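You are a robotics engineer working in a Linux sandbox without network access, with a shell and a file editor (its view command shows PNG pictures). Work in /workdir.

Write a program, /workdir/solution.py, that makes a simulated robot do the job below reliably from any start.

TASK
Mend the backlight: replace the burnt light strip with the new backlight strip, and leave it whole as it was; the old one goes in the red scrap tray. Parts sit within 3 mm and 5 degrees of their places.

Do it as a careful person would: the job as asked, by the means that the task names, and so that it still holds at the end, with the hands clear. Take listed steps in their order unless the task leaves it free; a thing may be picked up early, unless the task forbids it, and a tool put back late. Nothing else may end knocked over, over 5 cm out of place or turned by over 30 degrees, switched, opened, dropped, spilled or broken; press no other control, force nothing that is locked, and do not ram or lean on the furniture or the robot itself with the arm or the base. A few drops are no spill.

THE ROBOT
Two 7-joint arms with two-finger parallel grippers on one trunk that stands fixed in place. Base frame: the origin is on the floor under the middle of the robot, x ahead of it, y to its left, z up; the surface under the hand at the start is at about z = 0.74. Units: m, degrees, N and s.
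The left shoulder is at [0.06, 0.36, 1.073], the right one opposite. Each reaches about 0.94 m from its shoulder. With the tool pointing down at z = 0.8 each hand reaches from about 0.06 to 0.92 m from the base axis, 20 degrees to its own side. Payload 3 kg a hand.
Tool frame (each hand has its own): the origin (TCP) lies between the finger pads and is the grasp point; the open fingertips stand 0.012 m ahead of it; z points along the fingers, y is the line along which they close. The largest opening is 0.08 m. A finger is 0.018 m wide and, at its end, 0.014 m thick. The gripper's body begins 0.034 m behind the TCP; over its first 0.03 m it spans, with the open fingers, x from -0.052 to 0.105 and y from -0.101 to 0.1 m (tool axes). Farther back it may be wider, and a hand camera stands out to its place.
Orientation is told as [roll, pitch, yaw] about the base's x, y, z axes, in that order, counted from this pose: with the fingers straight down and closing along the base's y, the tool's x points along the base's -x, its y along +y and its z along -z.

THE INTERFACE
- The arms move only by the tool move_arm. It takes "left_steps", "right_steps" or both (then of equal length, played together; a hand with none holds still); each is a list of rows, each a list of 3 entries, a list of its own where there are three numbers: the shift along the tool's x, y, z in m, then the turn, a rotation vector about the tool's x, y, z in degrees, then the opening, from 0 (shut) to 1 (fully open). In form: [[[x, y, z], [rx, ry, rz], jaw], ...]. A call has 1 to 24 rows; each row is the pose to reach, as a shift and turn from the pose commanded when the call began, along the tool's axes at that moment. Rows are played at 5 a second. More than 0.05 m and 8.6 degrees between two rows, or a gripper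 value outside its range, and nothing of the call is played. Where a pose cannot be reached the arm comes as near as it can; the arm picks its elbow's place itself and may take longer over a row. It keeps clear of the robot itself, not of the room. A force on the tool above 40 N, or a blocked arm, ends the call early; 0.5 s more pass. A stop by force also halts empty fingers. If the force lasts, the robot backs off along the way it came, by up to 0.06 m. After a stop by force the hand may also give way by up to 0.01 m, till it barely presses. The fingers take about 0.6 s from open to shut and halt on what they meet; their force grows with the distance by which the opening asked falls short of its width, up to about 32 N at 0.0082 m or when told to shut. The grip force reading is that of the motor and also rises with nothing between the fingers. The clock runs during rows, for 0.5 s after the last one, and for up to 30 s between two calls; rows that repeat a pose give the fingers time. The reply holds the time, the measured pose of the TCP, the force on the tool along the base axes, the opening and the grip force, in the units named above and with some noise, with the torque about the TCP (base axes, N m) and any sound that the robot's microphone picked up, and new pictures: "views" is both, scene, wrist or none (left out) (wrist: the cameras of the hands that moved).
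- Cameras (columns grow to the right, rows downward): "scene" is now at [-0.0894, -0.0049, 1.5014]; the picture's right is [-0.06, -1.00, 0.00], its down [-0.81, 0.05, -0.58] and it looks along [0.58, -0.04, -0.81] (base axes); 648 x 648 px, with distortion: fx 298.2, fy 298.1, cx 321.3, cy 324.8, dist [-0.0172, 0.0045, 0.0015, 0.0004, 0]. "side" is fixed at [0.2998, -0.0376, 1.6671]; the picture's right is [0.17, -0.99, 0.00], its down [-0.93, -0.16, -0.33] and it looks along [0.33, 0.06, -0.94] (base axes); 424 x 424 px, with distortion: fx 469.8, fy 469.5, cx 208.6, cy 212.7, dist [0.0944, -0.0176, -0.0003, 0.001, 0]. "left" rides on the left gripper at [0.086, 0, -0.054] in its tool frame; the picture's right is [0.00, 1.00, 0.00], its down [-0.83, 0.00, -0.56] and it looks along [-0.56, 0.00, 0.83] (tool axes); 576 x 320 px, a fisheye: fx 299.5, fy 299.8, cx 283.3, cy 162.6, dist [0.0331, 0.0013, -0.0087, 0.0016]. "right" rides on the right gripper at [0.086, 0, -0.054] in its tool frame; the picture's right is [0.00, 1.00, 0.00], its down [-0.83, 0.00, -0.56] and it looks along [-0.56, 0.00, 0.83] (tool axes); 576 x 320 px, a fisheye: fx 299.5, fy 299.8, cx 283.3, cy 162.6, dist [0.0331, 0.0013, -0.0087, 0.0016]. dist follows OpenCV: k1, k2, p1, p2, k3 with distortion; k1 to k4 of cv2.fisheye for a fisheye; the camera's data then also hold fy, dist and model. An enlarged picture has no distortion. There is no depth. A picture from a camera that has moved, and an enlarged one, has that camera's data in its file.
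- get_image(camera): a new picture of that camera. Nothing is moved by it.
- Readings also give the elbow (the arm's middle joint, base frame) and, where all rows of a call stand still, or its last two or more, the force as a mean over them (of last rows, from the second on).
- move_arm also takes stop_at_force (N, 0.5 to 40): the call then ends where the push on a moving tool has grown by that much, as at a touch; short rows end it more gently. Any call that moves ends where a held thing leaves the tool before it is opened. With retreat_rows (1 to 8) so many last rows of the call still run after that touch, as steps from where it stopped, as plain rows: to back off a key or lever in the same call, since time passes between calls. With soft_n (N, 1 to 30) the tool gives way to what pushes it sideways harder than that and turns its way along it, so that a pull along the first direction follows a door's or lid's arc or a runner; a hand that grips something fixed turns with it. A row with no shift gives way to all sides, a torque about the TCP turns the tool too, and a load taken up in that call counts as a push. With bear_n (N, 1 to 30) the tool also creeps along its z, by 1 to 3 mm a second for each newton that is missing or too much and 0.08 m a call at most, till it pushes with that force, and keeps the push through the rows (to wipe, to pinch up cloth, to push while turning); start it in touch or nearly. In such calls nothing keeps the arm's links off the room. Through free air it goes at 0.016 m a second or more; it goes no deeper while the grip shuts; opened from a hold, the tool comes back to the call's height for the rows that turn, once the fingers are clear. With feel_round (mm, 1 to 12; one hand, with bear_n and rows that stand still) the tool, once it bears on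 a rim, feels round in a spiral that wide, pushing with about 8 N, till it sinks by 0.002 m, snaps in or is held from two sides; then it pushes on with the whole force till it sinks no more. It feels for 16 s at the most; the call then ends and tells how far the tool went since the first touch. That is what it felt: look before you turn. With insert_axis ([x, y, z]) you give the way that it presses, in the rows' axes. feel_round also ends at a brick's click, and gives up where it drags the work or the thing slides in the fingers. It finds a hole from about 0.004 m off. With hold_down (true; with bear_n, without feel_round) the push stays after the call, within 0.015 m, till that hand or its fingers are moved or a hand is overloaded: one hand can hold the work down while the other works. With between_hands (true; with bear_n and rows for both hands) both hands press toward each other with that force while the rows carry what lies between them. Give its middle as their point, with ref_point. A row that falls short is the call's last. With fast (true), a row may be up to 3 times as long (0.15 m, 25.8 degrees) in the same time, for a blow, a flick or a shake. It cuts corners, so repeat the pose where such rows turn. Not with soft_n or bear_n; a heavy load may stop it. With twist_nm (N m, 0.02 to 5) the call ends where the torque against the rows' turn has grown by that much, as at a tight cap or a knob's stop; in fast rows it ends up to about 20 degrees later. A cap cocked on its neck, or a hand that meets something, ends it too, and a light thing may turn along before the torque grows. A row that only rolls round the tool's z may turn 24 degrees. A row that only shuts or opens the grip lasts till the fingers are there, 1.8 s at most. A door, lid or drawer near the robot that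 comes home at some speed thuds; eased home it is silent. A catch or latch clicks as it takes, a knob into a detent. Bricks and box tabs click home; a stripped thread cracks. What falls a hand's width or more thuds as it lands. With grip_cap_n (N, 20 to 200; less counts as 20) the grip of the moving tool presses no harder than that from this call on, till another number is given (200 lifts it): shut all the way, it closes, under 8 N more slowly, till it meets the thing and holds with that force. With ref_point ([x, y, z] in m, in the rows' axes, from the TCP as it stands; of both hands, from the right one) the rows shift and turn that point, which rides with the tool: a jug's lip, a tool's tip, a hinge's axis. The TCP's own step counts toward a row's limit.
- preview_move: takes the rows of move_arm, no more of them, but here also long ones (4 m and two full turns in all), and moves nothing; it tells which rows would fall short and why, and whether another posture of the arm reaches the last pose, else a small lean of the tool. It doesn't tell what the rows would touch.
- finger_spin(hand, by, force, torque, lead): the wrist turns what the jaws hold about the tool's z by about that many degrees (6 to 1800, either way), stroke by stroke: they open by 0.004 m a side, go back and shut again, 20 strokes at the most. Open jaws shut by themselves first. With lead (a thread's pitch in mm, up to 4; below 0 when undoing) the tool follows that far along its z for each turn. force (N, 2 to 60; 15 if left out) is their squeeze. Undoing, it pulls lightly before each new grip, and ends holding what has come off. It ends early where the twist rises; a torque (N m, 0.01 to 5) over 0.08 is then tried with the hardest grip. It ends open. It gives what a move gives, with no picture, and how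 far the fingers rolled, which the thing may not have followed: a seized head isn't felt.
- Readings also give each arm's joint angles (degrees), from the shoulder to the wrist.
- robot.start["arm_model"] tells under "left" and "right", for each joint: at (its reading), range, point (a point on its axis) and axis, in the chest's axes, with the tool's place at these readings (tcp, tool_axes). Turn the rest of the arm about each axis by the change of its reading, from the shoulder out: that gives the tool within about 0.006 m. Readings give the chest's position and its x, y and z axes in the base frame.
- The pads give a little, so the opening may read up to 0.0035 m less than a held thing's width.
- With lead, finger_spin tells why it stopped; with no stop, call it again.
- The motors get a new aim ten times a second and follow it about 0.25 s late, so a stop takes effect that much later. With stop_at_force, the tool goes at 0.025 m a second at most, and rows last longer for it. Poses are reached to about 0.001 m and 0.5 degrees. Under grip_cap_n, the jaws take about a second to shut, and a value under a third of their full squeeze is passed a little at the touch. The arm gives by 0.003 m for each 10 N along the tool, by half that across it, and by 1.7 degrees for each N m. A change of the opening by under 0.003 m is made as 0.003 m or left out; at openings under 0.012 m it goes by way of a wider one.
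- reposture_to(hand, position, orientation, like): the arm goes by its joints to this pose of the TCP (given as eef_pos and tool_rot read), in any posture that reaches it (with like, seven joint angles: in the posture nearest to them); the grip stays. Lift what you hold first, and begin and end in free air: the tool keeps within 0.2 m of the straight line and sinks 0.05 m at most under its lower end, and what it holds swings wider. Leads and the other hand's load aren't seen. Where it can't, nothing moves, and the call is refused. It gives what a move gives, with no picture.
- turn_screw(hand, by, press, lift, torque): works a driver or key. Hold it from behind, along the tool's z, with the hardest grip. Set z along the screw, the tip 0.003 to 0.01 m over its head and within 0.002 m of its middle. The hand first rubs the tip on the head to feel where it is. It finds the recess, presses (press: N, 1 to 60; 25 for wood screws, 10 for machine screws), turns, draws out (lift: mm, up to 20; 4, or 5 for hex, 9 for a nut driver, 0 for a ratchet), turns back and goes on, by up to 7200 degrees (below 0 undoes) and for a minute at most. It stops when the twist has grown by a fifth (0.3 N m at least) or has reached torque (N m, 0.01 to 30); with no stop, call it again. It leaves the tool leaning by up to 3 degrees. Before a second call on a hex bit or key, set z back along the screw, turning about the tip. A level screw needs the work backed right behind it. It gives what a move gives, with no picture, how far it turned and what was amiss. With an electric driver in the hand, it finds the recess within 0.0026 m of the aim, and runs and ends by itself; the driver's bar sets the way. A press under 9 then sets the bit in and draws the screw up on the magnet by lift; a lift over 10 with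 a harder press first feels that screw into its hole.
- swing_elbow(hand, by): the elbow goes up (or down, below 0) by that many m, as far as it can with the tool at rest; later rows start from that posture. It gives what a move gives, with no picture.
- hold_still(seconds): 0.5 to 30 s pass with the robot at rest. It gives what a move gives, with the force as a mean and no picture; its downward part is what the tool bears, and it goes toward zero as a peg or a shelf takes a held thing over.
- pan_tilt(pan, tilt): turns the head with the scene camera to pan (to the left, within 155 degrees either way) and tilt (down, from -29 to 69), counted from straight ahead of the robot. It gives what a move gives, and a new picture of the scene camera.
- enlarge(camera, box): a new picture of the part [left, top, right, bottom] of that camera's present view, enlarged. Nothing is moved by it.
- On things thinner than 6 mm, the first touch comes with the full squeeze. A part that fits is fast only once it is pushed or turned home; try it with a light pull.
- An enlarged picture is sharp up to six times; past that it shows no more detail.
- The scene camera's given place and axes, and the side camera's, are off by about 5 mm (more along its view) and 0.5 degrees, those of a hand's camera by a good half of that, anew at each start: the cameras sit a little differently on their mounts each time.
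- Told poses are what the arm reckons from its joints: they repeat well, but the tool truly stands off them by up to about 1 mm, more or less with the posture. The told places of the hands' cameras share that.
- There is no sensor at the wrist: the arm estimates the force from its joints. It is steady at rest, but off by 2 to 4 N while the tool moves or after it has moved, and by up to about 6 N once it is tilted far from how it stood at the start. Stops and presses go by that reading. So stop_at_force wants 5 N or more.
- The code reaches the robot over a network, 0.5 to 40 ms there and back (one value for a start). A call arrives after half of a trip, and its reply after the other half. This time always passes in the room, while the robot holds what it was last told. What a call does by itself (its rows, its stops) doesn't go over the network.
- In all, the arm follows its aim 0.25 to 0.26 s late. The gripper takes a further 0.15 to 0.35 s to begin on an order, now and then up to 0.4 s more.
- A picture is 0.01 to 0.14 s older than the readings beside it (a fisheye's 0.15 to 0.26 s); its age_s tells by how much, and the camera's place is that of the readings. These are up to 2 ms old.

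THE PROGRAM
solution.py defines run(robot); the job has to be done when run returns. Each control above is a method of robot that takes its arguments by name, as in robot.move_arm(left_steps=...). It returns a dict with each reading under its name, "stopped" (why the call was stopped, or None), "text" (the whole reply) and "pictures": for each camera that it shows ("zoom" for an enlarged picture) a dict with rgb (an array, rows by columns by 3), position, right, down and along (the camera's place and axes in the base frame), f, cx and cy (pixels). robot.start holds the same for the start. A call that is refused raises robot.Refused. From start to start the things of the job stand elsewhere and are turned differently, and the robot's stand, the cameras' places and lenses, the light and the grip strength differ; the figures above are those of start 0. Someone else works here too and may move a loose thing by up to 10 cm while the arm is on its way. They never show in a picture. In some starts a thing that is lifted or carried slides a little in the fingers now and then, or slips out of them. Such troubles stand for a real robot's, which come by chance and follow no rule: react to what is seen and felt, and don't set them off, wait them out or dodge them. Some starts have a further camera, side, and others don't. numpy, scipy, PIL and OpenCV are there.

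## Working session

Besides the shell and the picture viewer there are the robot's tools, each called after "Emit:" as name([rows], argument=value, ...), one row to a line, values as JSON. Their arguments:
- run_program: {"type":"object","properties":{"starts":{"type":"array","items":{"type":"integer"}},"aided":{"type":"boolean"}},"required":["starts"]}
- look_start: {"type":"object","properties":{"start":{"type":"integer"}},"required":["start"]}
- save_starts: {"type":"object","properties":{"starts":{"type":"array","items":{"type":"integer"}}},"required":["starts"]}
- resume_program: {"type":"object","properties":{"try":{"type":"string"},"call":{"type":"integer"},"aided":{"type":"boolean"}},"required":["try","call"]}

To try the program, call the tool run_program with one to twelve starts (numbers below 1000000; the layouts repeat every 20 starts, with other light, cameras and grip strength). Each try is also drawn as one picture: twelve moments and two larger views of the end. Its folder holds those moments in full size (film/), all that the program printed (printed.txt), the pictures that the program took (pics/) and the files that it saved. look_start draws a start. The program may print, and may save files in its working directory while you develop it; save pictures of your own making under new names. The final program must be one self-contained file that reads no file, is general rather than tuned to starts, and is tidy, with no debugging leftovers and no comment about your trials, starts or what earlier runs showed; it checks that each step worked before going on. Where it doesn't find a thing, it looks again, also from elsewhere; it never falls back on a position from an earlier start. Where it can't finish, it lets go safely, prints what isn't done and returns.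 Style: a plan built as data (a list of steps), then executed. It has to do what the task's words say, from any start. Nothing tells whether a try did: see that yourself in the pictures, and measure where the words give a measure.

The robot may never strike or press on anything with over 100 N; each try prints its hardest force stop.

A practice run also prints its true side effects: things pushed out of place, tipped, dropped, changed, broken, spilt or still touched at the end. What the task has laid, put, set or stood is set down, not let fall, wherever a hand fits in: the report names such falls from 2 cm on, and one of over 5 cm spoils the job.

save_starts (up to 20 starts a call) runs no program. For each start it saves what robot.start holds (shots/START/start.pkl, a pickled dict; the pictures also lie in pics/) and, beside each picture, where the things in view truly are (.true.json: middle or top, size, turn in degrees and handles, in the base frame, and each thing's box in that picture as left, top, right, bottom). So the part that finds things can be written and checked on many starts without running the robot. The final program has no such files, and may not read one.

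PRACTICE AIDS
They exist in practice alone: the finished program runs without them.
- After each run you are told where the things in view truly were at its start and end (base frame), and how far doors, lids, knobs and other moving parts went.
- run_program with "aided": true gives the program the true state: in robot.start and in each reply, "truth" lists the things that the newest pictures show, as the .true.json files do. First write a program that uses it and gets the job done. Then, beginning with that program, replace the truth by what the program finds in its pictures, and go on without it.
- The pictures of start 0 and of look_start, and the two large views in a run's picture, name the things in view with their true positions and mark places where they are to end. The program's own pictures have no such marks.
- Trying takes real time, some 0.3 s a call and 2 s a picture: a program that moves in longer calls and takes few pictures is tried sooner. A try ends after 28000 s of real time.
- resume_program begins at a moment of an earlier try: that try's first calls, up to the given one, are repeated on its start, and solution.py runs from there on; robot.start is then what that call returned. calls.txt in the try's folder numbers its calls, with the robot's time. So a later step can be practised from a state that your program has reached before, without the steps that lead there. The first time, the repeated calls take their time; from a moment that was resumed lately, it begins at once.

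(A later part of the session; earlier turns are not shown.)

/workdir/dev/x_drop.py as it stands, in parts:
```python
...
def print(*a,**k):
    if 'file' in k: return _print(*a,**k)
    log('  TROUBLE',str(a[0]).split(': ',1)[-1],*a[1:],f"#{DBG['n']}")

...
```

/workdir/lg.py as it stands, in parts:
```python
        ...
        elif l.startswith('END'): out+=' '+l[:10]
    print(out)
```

Emit:
run_program(starts=[0,1,2,3,4,5,6,7,8,9], aided=true)

```text
start 0: the program ran to its end; ended at 558 s after 331 calls; force stops 2, the hardest at 40 N; side effects: backlight diffuser is still touched; picture: runs/034_start0/film.png
truly, at the start (base frame, m): new backlight strip middle [0.617, 0.085, 0.763], turned 0.0 degrees; framed diffuser middle [0.647, -0.14, 0.782], turned -90.0 degrees; long rim bar middle [0.556, -0.14, 0.786], turned -90.0 degrees; long rim bar middle [0.738, -0.14, 0.786], turned -90.0 degrees; short rim bar middle [0.647, 0.012, 0.786], turned -90.0 degrees; short rim bar middle [0.647, -0.291, 0.786], turned -90.0 degrees; backlight scrap top [0.617, 0.195, 0.752], turned -90.0 degrees; red scrap tray middle [0.617, 0.195, 0.759], turned -90.0 degrees; repair board middle [0.617, -0.17, 0.749], turned -90.0 degrees; backlight pan middle [0.647, -0.14, 0.768], turned -90.0 degrees; yellow cloth middle [0.82, 0.434, 0.76], its own corners [[0.727, 0.504, 0.741], [0.762, 0.402, 0.741], [0.882, 0.339, 0.741], [0.813, 0.52, 0.758]], 22% lying open
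truly, at the end (base frame, m): new backlight strip middle [0.617, 0.085, 0.763], turned 0.0 degrees; framed diffuser middle [0.656, -0.144, 0.782], turned -88.0 degrees; long rim bar middle [0.503, -0.274, 0.754], turned -90.0 degrees; long rim bar middle [0.465, -0.169, 0.754], turned -90.0 degrees; short rim bar middle [0.503, -0.05, 0.754], turned 180.0 degrees; short rim bar middle [0.542, -0.536, 0.754], turned 0.0 degrees; backlight scrap top [0.617, 0.195, 0.752], turned -90.0 degrees; repair board middle [0.617, -0.17, 0.749], turned -90.0 degrees; backlight pan middle [0.656, -0.144, 0.768], turned -88.0 degrees; red scrap tray middle [0.617, 0.195, 0.759], turned -90.0 degrees; leaflet middle [0.908, -0.096, 0.873], turned -92.0 degrees; yellow cloth middle [0.82, 0.434, 0.76], its own corners [[0.727, 0.504, 0.741], [0.762, 0.402, 0.741], [0.882, 0.339, 0.741], [0.813, 0.52, 0.758]], 22% lying open

start 1: the program ran to its end; ended at 1904 s after 1000 calls; force stops 0; side effects: none; picture: runs/034_start1/film.png
truly, at the start (base frame, m): new backlight strip middle [0.567, 0.135, 0.763], turned 0.0 degrees; framed diffuser middle [0.597, -0.09, 0.782], turned -90.0 degrees; long rim bar middle [0.506, -0.09, 0.786], turned -90.0 degrees; long rim bar middle [0.688, -0.09, 0.786], turned -90.0 degrees; short rim bar middle [0.597, 0.061, 0.786], turned -90.0 degrees; short rim bar middle [0.597, -0.241, 0.786], turned -90.0 degrees; backlight scrap top [0.602, 0.211, 0.752], turned 88.0 degrees; red scrap tray middle [0.602, 0.211, 0.759], turned 88.0 degrees; repair board middle [0.567, -0.12, 0.749], turned -90.0 degrees; backlight pan middle [0.597, -0.09, 0.768], turned -90.0 degrees; yellow cloth middle [0.77, 0.484,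 0.76], its own corners [[0.677, 0.553, 0.741], [0.712, 0.452, 0.741], [0.833, 0.389, 0.741], [0.763, 0.57, 0.758]], 22% lying open; leaflet middle [0.893, -0.078, 0.873], turned -95.0 degrees
truly, at the end (base frame, m): backlight strip middle [0.543, -0.092, 0.762], turned -90.0 degrees; backlight strip middle [0.654, -0.092, 0.762], turned -90.0 degrees; new backlight strip middle [0.599, -0.091, 0.77], turned -90.0 degrees; framed diffuser middle [0.637, -0.405, 0.755], turned -90.0 degrees; blue support pin middle [0.544, -0.014, 0.767], turned -90.0 degrees; blue support pin middle [0.544, -0.118, 0.767], turned -90.0 degrees; blue support pin middle [0.415, 0.07, 0.756], turned -90.0 degrees; blue support pin middle [0.499, -0.32, 0.756], turned -90.0 degrees; blue support pin middle [0.654, -0.014, 0.767], turned -90.0 degrees; blue support pin middle [0.654, -0.118, 0.767], turned -90.0 degrees; long rim bar middle [0.453, -0.231, 0.754], turned -90.0 degrees; long rim bar middle [0.415, -0.121, 0.754], turned -90.0 degrees; short rim bar middle [0.453, -0.001, 0.754], turned -180.0 degrees; short rim bar middle [0.493, -0.48, 0.754], turned 0.0 degrees; burnt light strip middle [0.599, -0.092, 0.762], turned -90.0 degrees; backlight scrap top [0.602, 0.211, 0.752], turned 88.0 degrees

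start 2: the program ran to its end; ended at 1628 s after 1264 calls; force stops 6, the hardest at 40 N; side effects: none; picture: runs/034_start2/film.png
truly, at the start (base frame, m): new backlight strip middle [0.467, 0.185, 0.763], turned 0.0 degrees; framed diffuser middle [0.497, -0.04, 0.782], turned -90.0 degrees; long rim bar middle [0.406, -0.04, 0.786], turned -90.0 degrees; long rim bar middle [0.588, -0.04, 0.786], turned -90.0 degrees; short rim bar middle [0.497, 0.111, 0.786], turned -90.0 degrees; short rim bar middle [0.497, -0.191, 0.786], turned -90.0 degrees; backlight scrap top [0.467, 0.295, 0.752], turned -90.0 degrees; leaflet middle [0.756, -0.128, 0.873], turned -88.0 degrees; red scrap tray middle [0.467, 0.295, 0.759], turned -90.0 degrees; backlight pan middle [0.497, -0.04, 0.768], turned -90.0 degrees; repair board middle [0.467, -0.07, 0.749], turned -90.0 degrees; yellow cloth middle [0.67, 0.534, 0.76], its own corners [[0.577, 0.603, 0.741], [0.612, 0.502, 0.741], [0.733, 0.439, 0.741], [0.663, 0.62, 0.758]], 22% lying open
truly, at the end (base frame, m): new backlight strip middle [0.496, -0.043, 0.762], turned -90.0 degrees; framed diffuser middle [0.496, -0.043, 0.782], turned -90.0 degrees; long rim bar middle [0.405, -0.042, 0.786], turned -90.0 degrees; long rim bar middle [0.315, -0.071, 0.754], turned -90.0 degrees; short rim bar middle [0.352, 0.049, 0.754], turned 179.0 degrees; short rim bar middle [0.393, -0.43, 0.754], turned 0.0 degrees; burnt light strip middle [0.468, 0.292, 0.757], turned 0.0 degrees; backlight scrap top [0.467, 0.295, 0.752], turned -90.0 degrees; backlight pan middle [0.496, -0.043, 0.768], turned -90.0 degrees; repair board middle [0.467, -0.07, 0.749], turned -90.0 degrees; white lead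 plug middle [0.596, -0.593, 0.752], turned 0.0 degrees; red scrap tray middle [0.467, 0.295, 0.759], turned -90.0 degrees; grey lead plug middle [0.583, -0.653, 0.752], turned -2.0 degrees; leaflet middle [0.756, -0.128, 0.873], turned -88.0 degrees; blue lead plug middle [0.553, -0.708, 0.752], turned -4.0 degrees; lead board middle [0.69, -0.648, 0.744], turned -90.0 degrees

start 3: the program ran to its end; ended at 1852 s after 1349 calls; force stops 10, the hardest at 42 N; side effects: none; picture: runs/034_start3/film.png
truly, at the start (base frame, m): new backlight strip middle [0.617, 0.135, 0.763], turned 0.0 degrees; framed diffuser middle [0.647, -0.09, 0.782], turned -90.0 degrees; long rim bar middle [0.556, -0.09, 0.786], turned -90.0 degrees; long rim bar middle [0.738, -0.09, 0.786], turned -90.0 degrees; short rim bar middle [0.647, 0.061, 0.786], turned -90.0 degrees; short rim bar middle [0.647, -0.241, 0.786], turned -90.0 degrees; backlight scrap top [0.617, 0.245, 0.752], turned -90.0 degrees; red scrap tray middle [0.617, 0.245, 0.759], turned -90.0 degrees; repair board middle [0.617, -0.12, 0.749], turned -90.0 degrees; backlight pan middle [0.647, -0.09, 0.768], turned -90.0 degrees
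truly, at the end (base frame, m): new backlight strip middle [0.658, -0.089, 0.762], turned -90.0 degrees; framed diffuser middle [0.658, -0.089, 0.782], turned -90.0 degrees; long rim bar middle [0.567, -0.088, 0.786], turned -90.0 degrees; long rim bar middle [0.463, -0.124, 0.754], turned -90.0 degrees; short rim bar middle [0.659, 0.062, 0.786], turned -90.0 degrees; short rim bar middle [0.657, -0.24, 0.786], turned -90.0 degrees; burnt light strip middle [0.61, 0.244, 0.757], turned 0.0 degrees; backlight scrap top [0.617, 0.245, 0.752], turned -90.0 degrees; red scrap tray middle [0.617, 0.245, 0.759], turned -90.0 degrees; white lead plug middle [0.746, -0.643, 0.752], turned 0.0 degrees; repair board middle [0.618, -0.12, 0.749], turned -90.0 degrees; grey lead plug middle [0.733, -0.703, 0.752], turned -2.0 degrees; backlight pan middle [0.658, -0.089, 0.768], turned -90.0 degrees; yellow cloth middle [0.82, 0.484, 0.76], its own corners [[0.727, 0.553, 0.741], [0.762, 0.452, 0.741], [0.883, 0.389, 0.741], [0.813, 0.57, 0.758]], 22% lying open; leaflet middle [0.941, -0.212, 0.873], turned -92.0 degrees; lead board middle [0.84, -0.698, 0.744], turned -90.0 degrees

start 4: the program ran to its end; ended at 999 s after 751 calls; force stops 3, the hardest at 41 N; side effects: none; picture: runs/034_start4/film.png
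truly, at the start (base frame, m): new backlight strip middle [0.517, 0.085, 0.763], turned 0.0 degrees; framed diffuser middle [0.547, -0.14, 0.782], turned -90.0 degrees; long rim bar middle [0.456, -0.14, 0.786], turned -90.0 degrees; long rim bar middle [0.638, -0.14, 0.786], turned -90.0 degrees; short rim bar middle [0.547, 0.011, 0.786], turned -90.0 degrees; short rim bar middle [0.547, -0.291, 0.786], turned -90.0 degrees; backlight scrap top [0.517, 0.195, 0.752], turned -90.0 degrees; red scrap tray middle [0.517, 0.195, 0.759], turned -90.0 degrees; backlight pan middle [0.547, -0.14, 0.768], turned -90.0 degrees; repair board middle [0.517, -0.17, 0.749], turned -90.0 degrees; leaflet middle [0.824, -0.093, 0.873], turned -90.0 degrees; yellow cloth middle [0.72, 0.434, 0.76], its own corners [[0.627, 0.503, 0.741], [0.662, 0.402, 0.741], [0.783, 0.339, 0.741], [0.713, 0.52, 0.758]], 22% lying open
truly, at the end (base frame, m): new backlight strip middle [0.549, -0.14, 0.762], turned -90.0 degrees; framed diffuser middle [0.549, -0.141, 0.782], turned -90.0 degrees; long rim bar middle [0.457, -0.141, 0.786], turned -90.0 degrees; long rim bar middle [0.64, -0.141, 0.786], turned -90.0 degrees; short rim bar middle [0.548, 0.011, 0.786], turned -90.0 degrees; short rim bar middle [0.549, -0.292, 0.786], turned -90.0 degrees; burnt light strip middle [0.518, 0.193, 0.757], turned 0.0 degrees; backlight scrap top [0.517, 0.195, 0.752], turned -90.0 degrees; red scrap tray middle [0.517, 0.195, 0.759], turned -90.0 degrees; white lead plug middle [0.646, -0.693, 0.752], turned 0.0 degrees; repair board middle [0.517, -0.17, 0.749], turned -90.0 degrees; grey lead plug middle [0.633, -0.753, 0.752], turned -2.0 degrees; backlight pan middle [0.549, -0.141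, 0.768], turned -90.0 degrees; yellow cloth middle [0.72, 0.434, 0.76], its own corners [[0.627, 0.503, 0.741], [0.662, 0.402, 0.741], [0.783, 0.339, 0.741], [0.713, 0.52, 0.758]], 22% lying open; blue lead plug middle [0.603, -0.808, 0.752], turned -4.0 degrees; lead board middle [0.74, -0.748, 0.744], turned -90.0 degrees

start 5: the program ran to its end; ended at 1693 s after 818 calls; force stops 2, the hardest at 40 N; side effects: none; picture: runs/034_start5/film.png
truly, at the start (base frame, m): new backlight strip middle [0.517, 0.085, 0.763], turned 0.0 degrees; framed diffuser middle [0.547, -0.14, 0.782], turned -90.0 degrees; long rim bar middle [0.456, -0.14, 0.786], turned -90.0 degrees; long rim bar middle [0.638, -0.14, 0.786], turned -90.0 degrees; short rim bar middle [0.547, 0.011, 0.786], turned -90.0 degrees; short rim bar middle [0.547, -0.291, 0.786], turned -90.0 degrees; backlight scrap top [0.517, 0.195, 0.752], turned -90.0 degrees; repair board middle [0.517, -0.17, 0.749], turned -90.0 degrees; red scrap tray middle [0.517, 0.195, 0.759], turned -90.0 degrees; backlight pan middle [0.547, -0.14, 0.768], turned -90.0 degrees; leaflet middle [0.811, -0.156, 0.873], turned -90.0 degrees
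truly, at the end (base frame, m): backlight strip middle [0.491, -0.142, 0.762], turned -90.0 degrees; backlight strip middle [0.601, -0.141, 0.762], turned -90.0 degrees; new backlight strip middle [0.544, -0.141, 0.77], turned -90.0 degrees; framed diffuser middle [0.588, -0.455, 0.755], turned -90.0 degrees; blue support pin middle [0.491, -0.064, 0.767], turned -90.0 degrees; blue support pin middle [0.491, -0.168, 0.767], turned -90.0 degrees; blue support pin middle [0.365, 0.02, 0.756], turned -90.0 degrees; blue support pin middle [0.449, -0.37, 0.756], turned -90.0 degrees; blue support pin middle [0.601, -0.063, 0.767], turned -90.0 degrees; blue support pin middle [0.601, -0.167, 0.767], turned -90.0 degrees; long rim bar middle [0.403, -0.279, 0.754], turned -90.0 degrees; long rim bar middle [0.365, -0.171, 0.754], turned -90.0 degrees; short rim bar middle [0.403, -0.059, 0.754], turned 180.0 degrees; short rim bar middle [0.443, -0.529, 0.754], turned 0.0 degrees; burnt light strip middle [0.547, -0.142, 0.762], turned -90.0 degrees; backlight scrap top [0.517, 0.195, 0.752], turned -90.0 degrees

start 6: the program ran to its end; ended at 1108 s after 813 calls; force stops 3, the hardest at 40 N; side effects: none; picture: runs/034_start6/film.png
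truly, at the start (base frame, m): new backlight strip middle [0.467, 0.185, 0.763], turned 0.0 degrees; framed diffuser middle [0.497, -0.04, 0.782], turned -90.0 degrees; long rim bar middle [0.406, -0.04, 0.786], turned -90.0 degrees; long rim bar middle [0.588, -0.04, 0.786], turned -90.0 degrees; short rim bar middle [0.497, 0.111, 0.786], turned -90.0 degrees; short rim bar middle [0.497, -0.191, 0.786], turned -90.0 degrees; backlight scrap top [0.467, 0.295, 0.752], turned -90.0 degrees; red scrap tray middle [0.467, 0.295, 0.759], turned -90.0 degrees; leaflet middle [0.791, -0.083, 0.873], turned -86.0 degrees; backlight pan middle [0.497, -0.04, 0.768], turned -90.0 degrees; repair board middle [0.467, -0.07, 0.749], turned -90.0 degrees; yellow cloth middle [0.67, 0.534, 0.76], its own corners [[0.577, 0.604, 0.741], [0.612, 0.502, 0.741], [0.732, 0.439, 0.741], [0.663, 0.62, 0.758]], 22% lying open
truly, at the end (base frame, m): new backlight strip middle [0.497, -0.04, 0.762], turned -90.0 degrees; framed diffuser middle [0.497, -0.041, 0.782], turned -90.0 degrees; long rim bar middle [0.406, -0.04, 0.786], turned -90.0 degrees; long rim bar middle [0.588, -0.041, 0.786], turned -90.0 degrees; short rim bar middle [0.497, 0.111, 0.786], turned -90.0 degrees; short rim bar middle [0.497, -0.192, 0.786], turned -90.0 degrees; burnt light strip middle [0.467, 0.295, 0.757], turned 0.0 degrees; backlight scrap top [0.467, 0.295, 0.752], turned -90.0 degrees; red scrap tray middle [0.467, 0.295, 0.759], turned -90.0 degrees; white lead plug middle [0.596, -0.593, 0.752], turned 0.0 degrees; repair board middle [0.467, -0.07, 0.749], turned -90.0 degrees; grey lead plug middle [0.584, -0.653, 0.752], turned -2.0 degrees; yellow cloth middle [0.67, 0.534, 0.76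], its own corners [[0.577, 0.604, 0.741], [0.612, 0.502, 0.741], [0.732, 0.439, 0.741], [0.663, 0.62, 0.758]], 22% lying open; white lead middle [0.69, -0.593, 0.751]; backlight pan middle [0.497, -0.04, 0.768], turned -90.0 degrees; blue lead plug middle [0.554, -0.708, 0.752], turned -4.0 degrees

start 7: the program ran to its end; ended at 1518 s after 1283 calls; force stops 2, the hardest at 42 N; side effects: none; picture: runs/034_start7/film.png
truly, at the start (base frame, m): new backlight strip middle [0.517, 0.135, 0.763], turned 0.0 degrees; framed diffuser middle [0.547, -0.09, 0.782], turned -90.0 degrees; long rim bar middle [0.456, -0.09, 0.786], turned -90.0 degrees; long rim bar middle [0.638, -0.09, 0.786], turned -90.0 degrees; short rim bar middle [0.547, 0.061, 0.786], turned -90.0 degrees; short rim bar middle [0.547, -0.241, 0.786], turned -90.0 degrees; backlight scrap top [0.517, 0.245, 0.752], turned -90.0 degrees; red scrap tray middle [0.517, 0.245, 0.759], turned -90.0 degrees; backlight pan middle [0.547, -0.09, 0.768], turned -90.0 degrees; repair board middle [0.517, -0.12, 0.749], turned -90.0 degrees; leaflet middle [0.839, -0.03, 0.873], turned -95.0 degrees; yellow cloth middle [0.72, 0.484, 0.76], its own corners [[0.627, 0.554, 0.741], [0.662, 0.452, 0.741], [0.782, 0.389, 0.741], [0.713, 0.57, 0.758]], 22% lying open
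truly, at the end (base frame, m): new backlight strip middle [0.551, -0.091, 0.762], turned -90.0 degrees; framed diffuser middle [0.551, -0.092, 0.782], turned -90.0 degrees; long rim bar middle [0.459, -0.091, 0.786], turned -90.0 degrees; long rim bar middle [0.642, -0.092, 0.786], turned -90.0 degrees; short rim bar middle [0.403, -0.001, 0.754], turned -162.0 degrees; short rim bar middle [0.55, -0.243, 0.786], turned -90.0 degrees; burnt light strip middle [0.518, 0.244, 0.757], turned 0.0 degrees; backlight scrap top [0.517, 0.246, 0.752], turned -90.0 degrees; red scrap tray middle [0.517, 0.246, 0.759], turned -90.0 degrees; white lead plug middle [0.646, -0.643, 0.752], turned 0.0 degrees; repair board middle [0.517, -0.12, 0.749], turned -90.0 degrees; grey lead plug middle [0.634, -0.703, 0.752], turned -2.0 degrees; yellow cloth middle [0.72, 0.484, 0.76], its own corners [[0.627, 0.554, 0.741], [0.662, 0.452, 0.741], [0.782, 0.389, 0.741], [0.713, 0.57, 0.758]], 22% lying open; backlight pan middle [0.551, -0.092, 0.768], turned -90.0 degrees; lead board middle [0.74, -0.698, 0.744], turned -90.0 degrees; leaflet middle [0.839, -0.03, 0.873], turned -95.0 degrees

start 8: the program ran to its end; ended at 1546 s after 1039 calls; force stops 1, the hardest at 46 N; side effects: none; picture: runs/034_start8/film.png
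truly, at the start (base frame, m): new backlight strip middle [0.517, 0.085, 0.763], turned 0.0 degrees; framed diffuser middle [0.547, -0.14, 0.782], turned -90.0 degrees; long rim bar middle [0.456, -0.14, 0.786], turned -90.0 degrees; long rim bar middle [0.638, -0.14, 0.786], turned -90.0 degrees; short rim bar middle [0.547, 0.011, 0.786], turned -90.0 degrees; short rim bar middle [0.547, -0.291, 0.786], turned -90.0 degrees; backlight scrap top [0.517, 0.195, 0.752], turned -90.0 degrees; repair board middle [0.517, -0.17, 0.749], turned -90.0 degrees; backlight pan middle [0.547, -0.14, 0.768], turned -90.0 degrees; red scrap tray middle [0.517, 0.195, 0.759], turned -90.0 degrees; leaflet middle [0.835, -0.169, 0.873], turned -99.0 degrees; yellow cloth middle [0.72, 0.434, 0.76], its own corners [[0.627, 0.504, 0.741], [0.662, 0.402, 0.741], [0.782, 0.339, 0.741], [0.713, 0.52, 0.758]], 22% lying open
truly, at the end (base frame, m): new backlight strip middle [0.551, -0.143, 0.762], turned -90.0 degrees; framed diffuser middle [0.551, -0.143, 0.782], turned -91.0 degrees; long rim bar middle [0.46, -0.143, 0.786], turned -90.0 degrees; long rim bar middle [0.642, -0.144, 0.786], turned -90.0 degrees; short rim bar middle [0.553, 0.008, 0.786], turned -90.0 degrees; short rim bar middle [0.55, -0.295, 0.786], turned -90.0 degrees; burnt light strip middle [0.516, 0.194, 0.757], turned 0.0 degrees; backlight scrap top [0.517, 0.195, 0.752], turned -90.0 degrees; red scrap tray middle [0.517, 0.195, 0.759], turned -90.0 degrees; white lead plug middle [0.646, -0.693, 0.752], turned 0.0 degrees; repair board middle [0.517, -0.17, 0.749], turned -90.0 degrees; grey lead plug middle [0.634, -0.753, 0.752], turned -2.0 degrees; yellow cloth middle [0.72, 0.434, 0.76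], its own corners [[0.627, 0.504, 0.741], [0.662, 0.402, 0.741], [0.782, 0.339, 0.741], [0.713, 0.52, 0.758]], 22% lying open; backlight pan middle [0.551, -0.143, 0.768], turned -90.0 degrees; blue lead plug middle [0.604, -0.808, 0.752], turned -4.0 degrees; lead board middle [0.74, -0.748, 0.744], turned -90.0 degrees

start 9: the program ran to its end; ended at 1856 s after 1224 calls; force stops 0; side effects: none; picture: runs/034_start9/film.png
truly, at the start (base frame, m): new backlight strip middle [0.517, 0.135, 0.763], turned 0.0 degrees; framed diffuser middle [0.547, -0.09, 0.782], turned -90.0 degrees; long rim bar middle [0.456, -0.09, 0.786], turned -90.0 degrees; long rim bar middle [0.638, -0.09, 0.786], turned -90.0 degrees; short rim bar middle [0.547, 0.061, 0.786], turned -90.0 degrees; short rim bar middle [0.547, -0.241, 0.786], turned -90.0 degrees; backlight scrap top [0.517, 0.245, 0.752], turned -90.0 degrees; backlight pan middle [0.547, -0.09, 0.768], turned -90.0 degrees; repair board middle [0.517, -0.12, 0.749], turned -90.0 degrees; red scrap tray middle [0.517, 0.245, 0.759], turned -90.0 degrees; leaflet middle [0.842, -0.119, 0.873], turned -88.0 degrees; yellow cloth middle [0.72, 0.484, 0.76], its own corners [[0.627, 0.554, 0.741], [0.662, 0.452, 0.741], [0.782, 0.389, 0.741], [0.713, 0.57, 0.758]], 22% lying open
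truly, at the end (base frame, m): backlight strip middle [0.491, -0.092, 0.762], turned -90.0 degrees; backlight strip middle [0.601, -0.092, 0.762], turned -90.0 degrees; new backlight strip middle [0.517, 0.135, 0.763], turned 0.0 degrees; framed diffuser middle [0.588, -0.405, 0.755], turned -90.0 degrees; blue support pin middle [0.491, -0.014, 0.767], turned -90.0 degrees; blue support pin middle [0.491, -0.118, 0.767], turned -90.0 degrees; blue support pin middle [0.366, 0.07, 0.756], turned -90.0 degrees; blue support pin middle [0.449, -0.32, 0.756], turned -90.0 degrees; blue support pin middle [0.601, -0.014, 0.767], turned -90.0 degrees; blue support pin middle [0.601, -0.118, 0.767], turned -90.0 degrees; long rim bar middle [0.404, -0.23, 0.754], turned -90.0 degrees; long rim bar middle [0.366, -0.12, 0.754], turned -90.0 degrees; short rim bar middle [0.402, 0.0, 0.754], turned 180.0 degrees; short rim bar middle [0.443, -0.479, 0.754], turned 0.0 degrees; burnt light strip middle [0.547, -0.092, 0.762], turned -90.0 degrees; backlight scrap top [0.517, 0.245, 0.752], turned -90.0 degrees
```

```bash
cd /workdir && python lg.py 34 0 1 5 9 | cut -c1-2600
```

```text
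##### runs/034_start0
 | surve  | calib r | calib l | find_  | -rrb | -lrb <DROP down 0.95 [-144, 90, 43] 0 #132 > <G [([-146,91,0],0)> <TRUE [-144, 90, -2] h 12 yaw -180.0 tilt 0 > <GRIP [0.0 -0.0 0.0 | 0.00 0.00 -0.00] low -1.9 > | -nrb | -frb <DROP up 0.94 [97, -4, 58] 2 #250 > <G [([93,-4,41],2)> <TRUE [98, -2, 33] h 12 yaw -89.0 tilt 0 > <#297 40Nr> <#298 40Nr> | -d <there is no room for diffuser. #308 > <there is no room for diffuser. #309 > <there is no room for diffuser. #310 > <there is no room for diffuser. #311 > <there is no room for diffuser. #312 > <there is no room for diffuser. #313 > <there is no room for diffuser. #314 > <there is no room for diffuser. #315 > <GAVE UP take off diffuser > | give_  <there is no room for diffuser. #316 > <there is no room for diffuser. #318 > <there is no room for diffuser. #320 > <there is no room for diffuser. #322 > <there is no room for diffuser. #324 > <there is no room for diffuser. #326 > <there is no room for diffuser. #328 > <there is no room for diffuser. #330 > <GAVE UP let go > <Not done: take off diffuser; find ; take off ; take off ; scrap ; put  #330> END 557.9 
##### runs/034_start1
 | surve  | calib r | calib l | find_  | -rrb | -lrb <#135 left the tool> <stopped in row 1 (left hand): held thing left tool; commanded pose is  #135> <G [([-144,90,0],0)> <TRUE [-144, 89, -1] h 12 yaw -180.0 tilt 0 > <GRIP [-0.0 0.0 0.0 | -0.00 0.00 0.00] low -1.9 > | -nrb <DROP up 0.29 [-90, 0, 58] 0 #198 > <G [([-95,4,41],0)> <TRUE [-90, -1, 32] h 12 yaw -90.0 tilt 0 > | -frb <DROP up 0.34 [92, -2, 59] 0 #272 > <G [([88,3,41],0)> <TRUE [92, -1, 32] h 12 yaw -90.0 tilt 0 > | -d <#330 left the tool> <stopped in row 6 (right hand): held thing left tool; commanded pose is #330> <G diffuser [([-4,-2,34],0)> <TRUE diffuser [-3, -1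, 26] h 28 yaw -90.0 tilt 4 > <GRIP [-0.0 0.0 0.0 | 0.00 0.00 -0.00] low -15.7 > | find_  <ROW 0 > | -lsp | -rsp | scrap bs <DROP up 0.72 [1, -2, 49] 0 #454 > <G [([1,-2,9],0)> <TRUE [1, -2, 8] h 10 yaw -90.0 tilt 0 > <GRIP [0.0 0.0 0.0 | -0.00 -0.00 0.00] low 5.0 > <is not between fingers. #474 > <G [([1,-2,9],0)> <TRUE [1, -2, 8] h 10 yaw -90.0 tilt 0 > <GRIP [-0.0 -0.0 0.0 | 0.00 0.00 -0.00] low 5.0 > <is not between fingers. #493 > <STOCK > <G [([-106,-390,0],0)> <TRUE [-104, -390, -1] h 12 yaw 0.0 tilt 0 > <G [([-145,90,0],0)> <TRUE [-144, 89, -1] h 12 yaw -180.0 tilt 0 > <G [([-145,-140,-1],0)> <TRUE [-144, -141, -1] h 12 yaw -90.0 tilt 0 > <G [([-183,-31,-1],0)> <TRUE [-182, -31, -1] h 12 yaw -90.0 tilt 0 > <G diffuser [([39,-315,-1],0)> <TRUE diffuser [40, -315, -1] h 14 yaw -90.0 tilt 0 > <G [([-186,160,6],0)])> <TRUE [-182, 160, -1] h 16 yaw -90.0 tilt 0 > <G [([-102,-230,6],0)])> <TRUE [-98, -230, -1] h 16 yaw -90.0 tilt 0 > <G [([1,-2,9],0)> <TRUE [1, -2, 8] h 10 yaw -90.0 tilt 0 > <GRIP [0.0 -0.0 0.0 | -0.00 -0.00 -0.00] low 5.0 > <is not between fingers. #544 > <G [([2,-2,9],0)> <TRUE [1, -2, 8] h 10 yaw -90.0 tilt 0 > <GRIP [0.0 0.0 0.0 | -0.00 -0.00 -0.00] low 4.9 > <is not between fingers. #564 > <G [([1,-2,9],0)> <TRUE [1, -2, 8] h 10 yaw -90.0 tilt 0 > <GRIP [-0.0 -0.0 0.0 | -0.00 0.00 0.00] low 4.9 > <is not between fingers. #583 > <G [([2,-1,9],0)> <TRUE [1, -2, 8] h 10 yaw -90.0 tilt 0 > <GRIP [-0.0 -0.0 0.0 | -0.00 0.00 0.00] low 5.1 > <is not between fingers. #602 > <STOCK > <G [([-105,-390,0],0)> <TRUE [-104, -390, -1] h 12 yaw 0.0 tilt 0 > <G [([-144,90,0],0)> <TRUE [-144, 89, -1] h 12 yaw -180.0 tilt 0 > <G [([-144,-140,0],0)> <TRUE [-144, -141, -1] h 12 yaw -90.0 tilt 0 > <G [([-183,-31,-1],0)> <TRUE [-182, -31, -1] h 12 yaw -90.0 tilt 0 > <G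 diffuser [([39,-315,-1],0)> <TRUE diffuser [40, -315, -1] h 14 yaw -90.0 tilt 0 > <G [([-186,160,6],0)])> <TRUE [-182, 160, -1] h 16 yaw -90.0 tilt 0 > <G [([-102,
##### runs/034_start5
 | surve  | calib r | calib l | find_  | -rrb <#79 40Nl> | -lrb <DROP across 0.36 [-84, 116, 49] 38 #122 > | -nrb <#160 40Nl> | -frb | -d | find_  <ROW 0 > | -lsp | -rsp | scrap bs <DROP up 0.25 [-1, -1, 41] 1 #338 > <G [([-1,-2,9],1)> <TRUE [-1, -1, 9] h 10 yaw -90.0 tilt 0 > <GRIP [0.0 0.0 0.0 | 0.00 -0.00 0.00] low 5.0 > <is not between fingers. #358 > <G [([-1,-2,9],1)> <TRUE [-1, -2, 9] h 10 yaw -89.0 tilt 0 > <GRIP [-0.0 0.0 -0.0 | 0.00 0.00 0.00] low 5.0 > <is not between fingers. #377 > <STOCK > <G [([-105,-389,0],0)> <TRUE [-105, -389, 0] h 12 yaw 0.0 tilt 0 > <G [([-145,80,0],-1)> <TRUE [-144, 81, 0] h 12 yaw 180.0 tilt 0 > <G [([-144,-139,0],0)> <TRUE [-144, -139, 0] h 12 yaw -90.0 tilt 0 > <G [([-182,-30,0],0)> <TRUE [-182, -31, 0] h 12 yaw -90.0 tilt 0 > <G diffuser [([40,-316,0],0)> <TRUE diffuser [40, -316, 0] h 14 yaw -90.0 tilt 0 > <G [([-186,160,6],0)])> <TRUE [-182, 160, 0] h 16 yaw -90.0 tilt 0 > <G [([-101,-230,6],0)])> <TRUE [-98, -230, 0] h 16 yaw -90.0 tilt 0 > <G [([-1,-2,9],1)> <TRUE [-1, -2, 9] h 10 yaw -89.0 tilt 0 > <GRIP [0.0 -0.0 0.0 | -0.00 0.00 -0.00] low 5.2 > <is not between fingers. #428 > <G [([-2,-9,9],1)> <TRUE [-1, -2, 9] h 10 yaw -89.0 tilt 0 > <GRIP [0.0 0.0 0.0 | 0.00 0.00 -0.00] low 5.1 > <is not between fingers. #448 > <G [([-1,-3,9],1)> <TRUE [-1, -2, 9] h 10 yaw -89.0 tilt 0 > <GRIP [0.0 0.0 0.0 | 0.00 -0.00 0.00] low 5.1 > <is not between fingers. #467 > <G [([-1,-2,9],1)> <TRUE [-1, -2, 9] h 10 yaw -89.0 tilt 0 > <GRIP [0.0 -0.0 0.0 | -0.00 0.00 0.00] low 5.2 > <is not between fingers. #486 > <STOCK > <G [([-105,-389,0],0)> <TRUE [-105, -389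, 0] h 12 yaw 0.0 tilt 0 > <G [([-144,-139,0],0)> <TRUE [-144, -139, 0] h 12 yaw -90.0 tilt 0 > <G [([-182,-30,0],0)> <TRUE [-182, -31, 0] h 12 yaw -90.0 tilt 0 > <G diffuser [([40,-316,0],0)> <TRUE diffuser [40, -316, 0] h 14 yaw -90.0 tilt 0 > <G [([-186,160,6],0)])> <TRUE [-182, 160, 0] h 16 yaw -90.0 tilt 0 > <G [([-103,-230,6],0)])> <TRUE [-98, -230, 0] h 16 yaw -90.0 tilt 0 > <G [([-1,-2,9],1)> <TRUE [-1, -2, 9] h 10 yaw -89.0 tilt 0 > <GRIP [0.0 0.0 0.0 | -0.00 -0.00 0.00] low 5.1 > <is not between fingers. #529 > <GAVE UP scrap the > | give_  | +ns <DROP down 0.52 [-1, -1, 30] 1 #554 > <TRUE [-3, -1, 15] h 14 yaw -90.0 tilt 1 > <is not to be seen. #585 > <TRUE [-3, -1, 15] h 14 yaw -90.0 tilt 1 > <is not to be seen. #615 > <STOCK > <G [([-104,-389,0],0)> <TRUE [-105, -389, 0] h 12 yaw 0.0 tilt 0 > <G [([-144,-140,0],0)> <TRUE [-144, -139, 0] h 12 yaw -90.0 tilt 0 > <G [([-182,-30,0],0)> <TRUE [-182, -31, 0] h 12 yaw -90.0 tilt 0 > <G diffuser [([40,-316,1],0)> <
##### runs/034_start9
 | surve  | calib r | calib l | find_  | -rrb | -lrb <DROP down 0.44 [-144, 90, 43] 0 #127 > <G [([-144,90,0],0)> <TRUE [-144, 91, 0] h 12 yaw -180.0 tilt 0 > <GRIP [0.0 0.0 -0.0 | 0.00 0.00 0.00] low -1.3 > | -nrb | -frb <DROP up 0.72 [91, -2, 59] 0 #241 > <G [([87,3,41],0)> <TRUE [92, 0, 32] h 12 yaw -90.0 tilt 0 > | -d | find_  <ROW 0 > | -lsp | -rsp | scrap bs <DROP up 0.72 [2, -1, 49] 0 #406 > <G [([2,-1,9],0)> <TRUE [2, -1, 9] h 10 yaw -90.0 tilt 0 > <GRIP [0.0 0.0 0.0 | 0.00 -0.00 -0.00] low 5.4 > <is not between fingers. #438 > <G [([2,-1,9],0)> <TRUE [2, -1, 9] h 10 yaw -90.0 tilt 0 > <GRIP [0.0 -0.0 0.0 | 0.00 -0.00 -0.00] low 5.3 > <is not between fingers. #461 > <STOCK > <G [([-105,-390,0],0)> <TRUE [-105, -389, 0] h 12 yaw 0.0 tilt 0 > <G [([-144,89,0],0)> <TRUE [-145, 90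, 0] h 12 yaw 180.0 tilt 0 > <G [([-144,-141,0],0)> <TRUE [-144, -140, 0] h 12 yaw -90.0 tilt 0 > <G [([-181,-30,0],0)> <TRUE [-181, -30, 0] h 12 yaw -90.0 tilt 0 > <G diffuser [([40,-316,0],0)> <TRUE diffuser [40, -315, 0] h 14 yaw -90.0 tilt 0 > <G [([-183,160,6],0)])> <TRUE [-181, 160, 0] h 16 yaw -90.0 tilt 0 > <G [([-102,-230,6],0)])> <TRUE [-99, -230, 0] h 16 yaw -90.0 tilt 0 > <G [([2,-2,9],0)> <TRUE [2, -1, 9] h 10 yaw -90.0 tilt 0 > <GRIP [0.0 0.0 0.0 | -0.00 -0.00 0.00] low 5.5 > <is not between fingers. #524 > <G [([2,-2,9],0)> <TRUE [2, -1, 9] h 10 yaw -90.0 tilt 0 > <GRIP [0.0 -0.0 0.0 | -0.00 0.00 0.00] low 5.5 > <is not between fingers. #555 > <G [([2,-2,9],0)> <TRUE [2, -1, 9] h 10 yaw -90.0 tilt 0 > <GRIP [0.0 0.0 0.0 | -0.00 0.00 -0.00] low 5.2 > <is not between fingers. #586 > <G [([2,-1,9],0)> <TRUE [2, -1, 9] h 10 yaw -90.0 tilt 0 > <GRIP [0.0 -0.0 0.0 | -0.00 0.00 -0.00] low 5.3 > <is not between fingers. #608 > <STOCK > <G [([-105,-390,0],0)> <TRUE [-105, -389, 0] h 12 yaw 0.0 tilt 0 > <G [([-144,89,0],0)> <TRUE [-145, 90, 0] h 12 yaw 180.0 tilt 0 > <G [([-144,-140,0],0)> <TRUE [-144, -140, 0] h 12 yaw -90.0 tilt 0 > <G [([-181,-30,0],0)> <TRUE [-181, -30, 0] h 12 yaw -90.0 tilt 0 > <G diffuser [([40,-316,0],0)> <TRUE diffuser [40, -315, 0] h 14 yaw -90.0 tilt 0 > <G [([-185,158,6],0)])> <TRUE [-181, 160, 0] h 16 yaw -90.0 tilt 0 > <G [([-102,-230,6],0)])> <TRUE [-99, -230, 0] h 16 yaw -90.0 tilt 0 > <G [([-1,-9,9],1)> <TRUE [-1, -2, 9] h 10 yaw -90.0 tilt 0 > <GRIP [0.0 0.0 0.0 | 0.00 -0.00 0.00] low 5.1 > <is not between fingers. #684 > <GAVE UP scrap the > | give_  | +ns t8.4 t8.4 t8.4 t8.2 t8.1 <does not go into its seat. #746 > t8.2 t8.0 t8.5 t8.0 t8.3 <does not go into its seat. #816 > t8.3 t8.5 t7.9 t8.2 t8.1 <does not go into its seat. #886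 > t
```

```bash
cd /workdir && python - <<'E'
s=open('lg.py').read()
s=s.replace("    print(out)","    out=re.sub(r'<STOCK >( <G [^>]*> <TRUE [^>]*>){3,}',lambda m:'<STOCK> '+m[1],out).replace('stopped in row','row').replace('; commanded pose is','').replace(' yaw ',' ').replace(', ',',')\n    out=re.sub(r'<GRIP \\[([^|]*)\\|[^\\]]* (\\S+)\\] low',lambda m:'<GR '+m[1].split()[0]+' '+m[2]+' low',out)\n    print(out)")
open('lg.py','w').write(s)
E
python lg.py 34 2 3 7 | cut -c1-4200
```

```text
##### runs/034_start2
 | surve  | calib r | calib l | find_  | -rrb <DROP across 0.44 [-68,-305,49] -32 #82 > <G [([-56,-282,0],-41)> <TRUE [-56,-282,0] h 12 -41.0 tilt 0 > <GR -0.0 0.00 low -1.8 > | -lrb <DROP up 0.71 [0,151,48] 90 #140 > <G [([-1,150,31],90)> <TRUE [0,151,32] h 12 -90.0 tilt 0 > | -nrb <#216 40Nl> | -frb <DROP across 0.80 [-182,-30,58] 0 #271 > <G [([-177,-28,0],-2)> <TRUE [-177,-29,0] h 12 -92.0 tilt 180 > <GR 30.0 0.00 low -0.1 > <#286 40Nr> <#298 40Nr> | -d <DROP diffuser across 0.66 [32,-257,79] 0 #313 > <G diffuser [([26,-213,31],0)> <TRUE diffuser [27,-215,0] h 73 -90.0 tilt 11 > <GR 0.0 0.00 low -33.4 > | find_  <ROW 0 > | -lsp | -rsp | scrap bs | +ns t-0.3 | +rsp t-1.0 | +lsp t4.9 | +d t5.7 t5.2 t5.5 t12.4 t12.1 t5.7 <diffuser does not go into its seat. #595 > <DROP diffuser across 0.87 [0,-1,78] -1 #625 > <G diffuser [([2,-43,43],0)> <TRUE diffuser [4,-43,41] h 14 -91.0 tilt 0 > <GR 0.0 -0.00 low -2.1 > t-0.0 | +frb <GRIP INJECT 3.7 > t8.9 t8.8 t8.7 t8.3 <does not go into its seat. #732 > <#743 40Nr> <ends do not show > <is not where it was. #753 > <G [([-181,-30,0],0)> <TRUE [-181,-24,0] h 12 -90.0 tilt 180 > <GR -0.0 -0.00 low -1.3 > <GRIP INJECT 3.2 > <pan is not where it was. #805 > <DROP down 0.33 [-182,-30,44] 0 #812 > <G [([-181,-26,0],0)> <TRUE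 [-181,-26,0] h 12 -90.0 tilt 180 > <GR -0.0 -0.00 low -0.5 > <#828 40Nr> <#839 40Nr> <GRIP INJECT 2.8 > <pan is not where it was. #859 > <ends do not show > <is not where it was. #877 > <G [([-181,-33,0],0)> <TRUE [-181,-26,0] h 12 -90.0 tilt 180 > <GR 0.0 0.00 low -1.3 > <GRIP INJECT -3.0 > <pan is not where it was. #929 > <ends do not show > <is not where it was. #947 > <GAVE UP put in the > | give_  | +nrb <GRIP INJECT -4.5 > t1.8 | +lrb <DROP across 0.41 [-60,116,50] 52 #1001 > <G [([-61,122,39],43)> <TRUE [-61,121,28] h 30 -78.0 tilt 86 > <GR -15.0 0.00 low -7.8 > <pan is not where it was. #1047 > <pan is not where it was. #1075 > <pan is not where it was. #1103 > <pan is not where it was. #1131 > <pan is not where it was. #1159 > t9.6 t9.5 t9.2 t9.3 <does not go into its seat. #1221 > <pan is not where it was. #1252 > <GAVE UP put in the > | give_  <Not done: put in ; put in ; look backlight over #1263 > END 1627.9
##### runs/034_start3
 | surve  | calib r | calib l | find_  | -rrb <DROP down 0.90 [-104,-390,44] 0 #82 > <G [([-104,-390,0],0)> <TRUE [-106,-390,0] h 12 0.0 tilt 0 > <GR 0.0 -0.00 low -1.6 > | -lrb | -nrb | -frb <#229 40Nl> <DROP up 0.75 [94,0,53] 0 #235 > <G [([90,-5,40],0)> <TRUE [92,-1,33] h 12 -90.0 tilt 0 > <#274 left the tool> <row 3 (right hand): held thing left tool #274> <G [([100,1,31],3)> <TRUE [133,0,0] h 12 -86.0 tilt 180 > <GR -0.0 -0.00 low 1.0 > <is not between fingers. #287 > <STOCK>  <G [([102,1,31],3)> <TRUE [133,0,0] h 12 -86.0 tilt 180 > <GR 0.0 0.00 low 0.8 > <is not between fingers. #315 > <G [([101,0,31],3)> <TRUE [133,0,0] h 12 -86.0 tilt 180 > <GR 45.0 -0.00 low 9.9 > <DRAG F=1 to [124,0,31] > <had to be slid clear first. #329 > <G [([134,-2,0],4)> <TRUE [133,0,0] h 12 -86.0 tilt 180 > <GR 0.0 -0.00 low 0.4 > <#343 40Nr> <row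 1 (right hand): force on tool passed its limit at 40 N  #343> <G [([134,-2,0],4)> <TRUE [133,0,0] h 12 -86.0 tilt 180 > <GR -0.0 -0.00 low 0.9 > <## MOVED leaflet [7. 0. 0.] -91.0 > <something is in way of gripping . #359 > <STOCK>  <G [([135,-2,0],4)> <TRUE [133,0,0] h 12 -86.0 tilt 180 > <GR 0.0 -0.00 low 0.3 > | -d <DROP diffuser up 0.45 [1,-1,70] 0 #410 > <G diffuser [([2,0,27],0)> <TRUE diffuser [1,-1,27] h 14 -90.0 tilt 0 > <GR 0.0 -0.00 low -2.0 > | find_  <ROW 0 > | -lsp | -rsp | scrap bs <DROP across 0.91 [-29,332,50] 90 #537 > <G [([-18,309,4],-92)> <TRUE [-22,309,4] h 10 -2.0 tilt 0 > <GR 0.0 0.00 low 20.3 > <DRAG F=7 to [-15,332,4] > <had to be slid clear first. #558 > <G [([-17,335,4],88)> <TRUE [-22,334,4] h 10 -2.0 tilt 0 > <GR -0.0 -0.00 low 1.8 > | +ns t0.1 | +rsp t3.4 | +lsp t2.4 | +d t0.7 | +frb <ends do not show > <is not where it was. #718 > <G [([-180,-29,0],0)> <TRUE [-183,-30,0] h 12 -90.0 tilt 180 > <GR -0.0 0.00 low -1.4 > <is not where it was. #755 > <G [([-176,40,0],0)> <TRUE [-179,39,0] h 12 -90.0 tilt 180 > <GR 0.0 0.00 low 11.2 > <DRAG F=6 to [-183,39,-1] > <had to be slid clear first. #774 > <STOCK>  <G [([-184,42,0],0)> <TRUE [-187,39,0] h 12 -90.0 tilt 180 > <GR 0.0 -0.00 low -1.1 > <DROP up 0.72 [-185,39,74] 0 #814 > <G [([-183,40,0],0)> <TRUE [-185,37,0] h 12 -90.0 tilt 180 > <GR 0.0 0.00 low -1.4 > <#842 40Nr> <GRIP INJECT 4.1 > t9.7 t9.7 t5.3 <#900 40Nr> t5.2 <does not go into its seat. #935 > <ends do not show > <is not where it was. #956 > <G [([-180,-31,0],0)> <TRUE [-182,-25,0] h 12 -91.0 tilt 180 > <GR -0.0 -0.00 low -1.5 > <GRIP INJECT -4.3 > t4.6 t4.9 <#1054 40Nr> t5.3 <#1083 40Nr> t5.5 <#1112 40Nr> <does not go into its seat. #1118 > <#1129 40Nr> <ends do not show > <is not where it was. #1139 > <GAVE UP put in the > | give_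  | +nrb <ends do not show > <is not where it was. #1152 > <G [([-142,-140,0],0)> <TRUE [-145,-140,0] h 12 -90.0 tilt 0 > <GR 0.0 0.00 low -1.3 > <GRIP INJECT 2.6 > t0.1 <#1213 40Nr> | +lrb t1.7 | +rrb <DROP up 0.64 [-105,-389,49] 0 #1273 > <G [([-103,-390,0],0)> <TRUE [-105,-389,0] h 12 0.0 tilt 0 > <GR 0.0 -0.00 low -1.5 > t1.7 <#1336 40Nr> | finis  END 1851.8
##### runs/034_start7
 | surve  | calib r | calib l | find_  | -rrb | -lrb <DROP across 0.31 [-72,120,53] 44 #134 > <G [([-60,116,39],50)> <TRUE [-58,117,29] h 33 180.0 tilt 84 > <GR 0.0 -0.00 low -9.9 > | -nrb <DROP down 0.68 [-144,-140,43] 0 #203 > <G [([-144,-139,0],0)> <TRUE [-144,-140,0] h 12 -90.0 tilt 0 > <GR -0.0 0.00 low -1.6 > | -frb <DROP down 0.68 [-182,-29,45] -1 #269 > <G [([-181,-29,0],0)> <TRUE [-181,-30,0] h 12 -90.0 tilt 0 > <GR 0.0 -0.00 low -1.2 > | -d <DROP diffuser down 0.78 [40,-315,44] 0 #314 > <G diffuser [([41,-315,0],0)> <TRUE diffuser [41,-315,0] h 14 -90.0 tilt 0 > <GR 0.0 -0.00 low -3.6 > | find_  <ROW 0 > | -lsp | -rsp | scrap bs | +ns <DROP across 0.45 [-6,69,48] 29 #472 > <G [([-12,115,38],46)> <TRUE [-12,115,26] h 32 -43.0 tilt 7 > <GR -30.0 -0.00 low -24.7 > t-0.3 | +rsp t2.4 | +lsp t3.3 | +d t0.2 | +frb <GRIP INJECT 5.7 > <DROP up 0.41 [-181,-35,49] -1 #628 > <G [([-180,-31,0],-1)> <TRUE [-180,-31,0] h 12 -91.0 tilt 0 > <GR -0.0 0.00 low -1.4 > <GRIP INJECT 4.0 > t0.4 <#689 40Nr> | +nrb <GRIP INJECT -5.0 > t0.4 <#728 40Nr> | +lrb <DROP across 0.16 [-94,105,49] 29 #754 > <G [([-121,96,0],13)> <TRUE [-121,96,0] h 12 -81.0 tilt 90 > <GR 45.0 -0.00 low 3.2 > t9.9 t10.6 t10.0 t10.5 <does not go into its seat. #837 > t10.0 t9.8 t9.8 t9.8 <does not go into its seat. #902 > t9.5 t9.7 t9.3 t9.3 <does not go into its seat. #967 > t9.9 t9.5 t9.8 t10.3 <does not go into its seat. #1032 > t9.9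 t9.5 t11.2 t9.4 <does not go into its seat. #1097 > t9.9 t9.9 t9.6 t10.6 <does not go into its seat. #1162 > t10.2 t9.9 t9.8 t9.6 <does not go into its seat. #1227 > <GAVE UP put in the > | give_  | +rrb t1.5 | finis  END 1517.9
```

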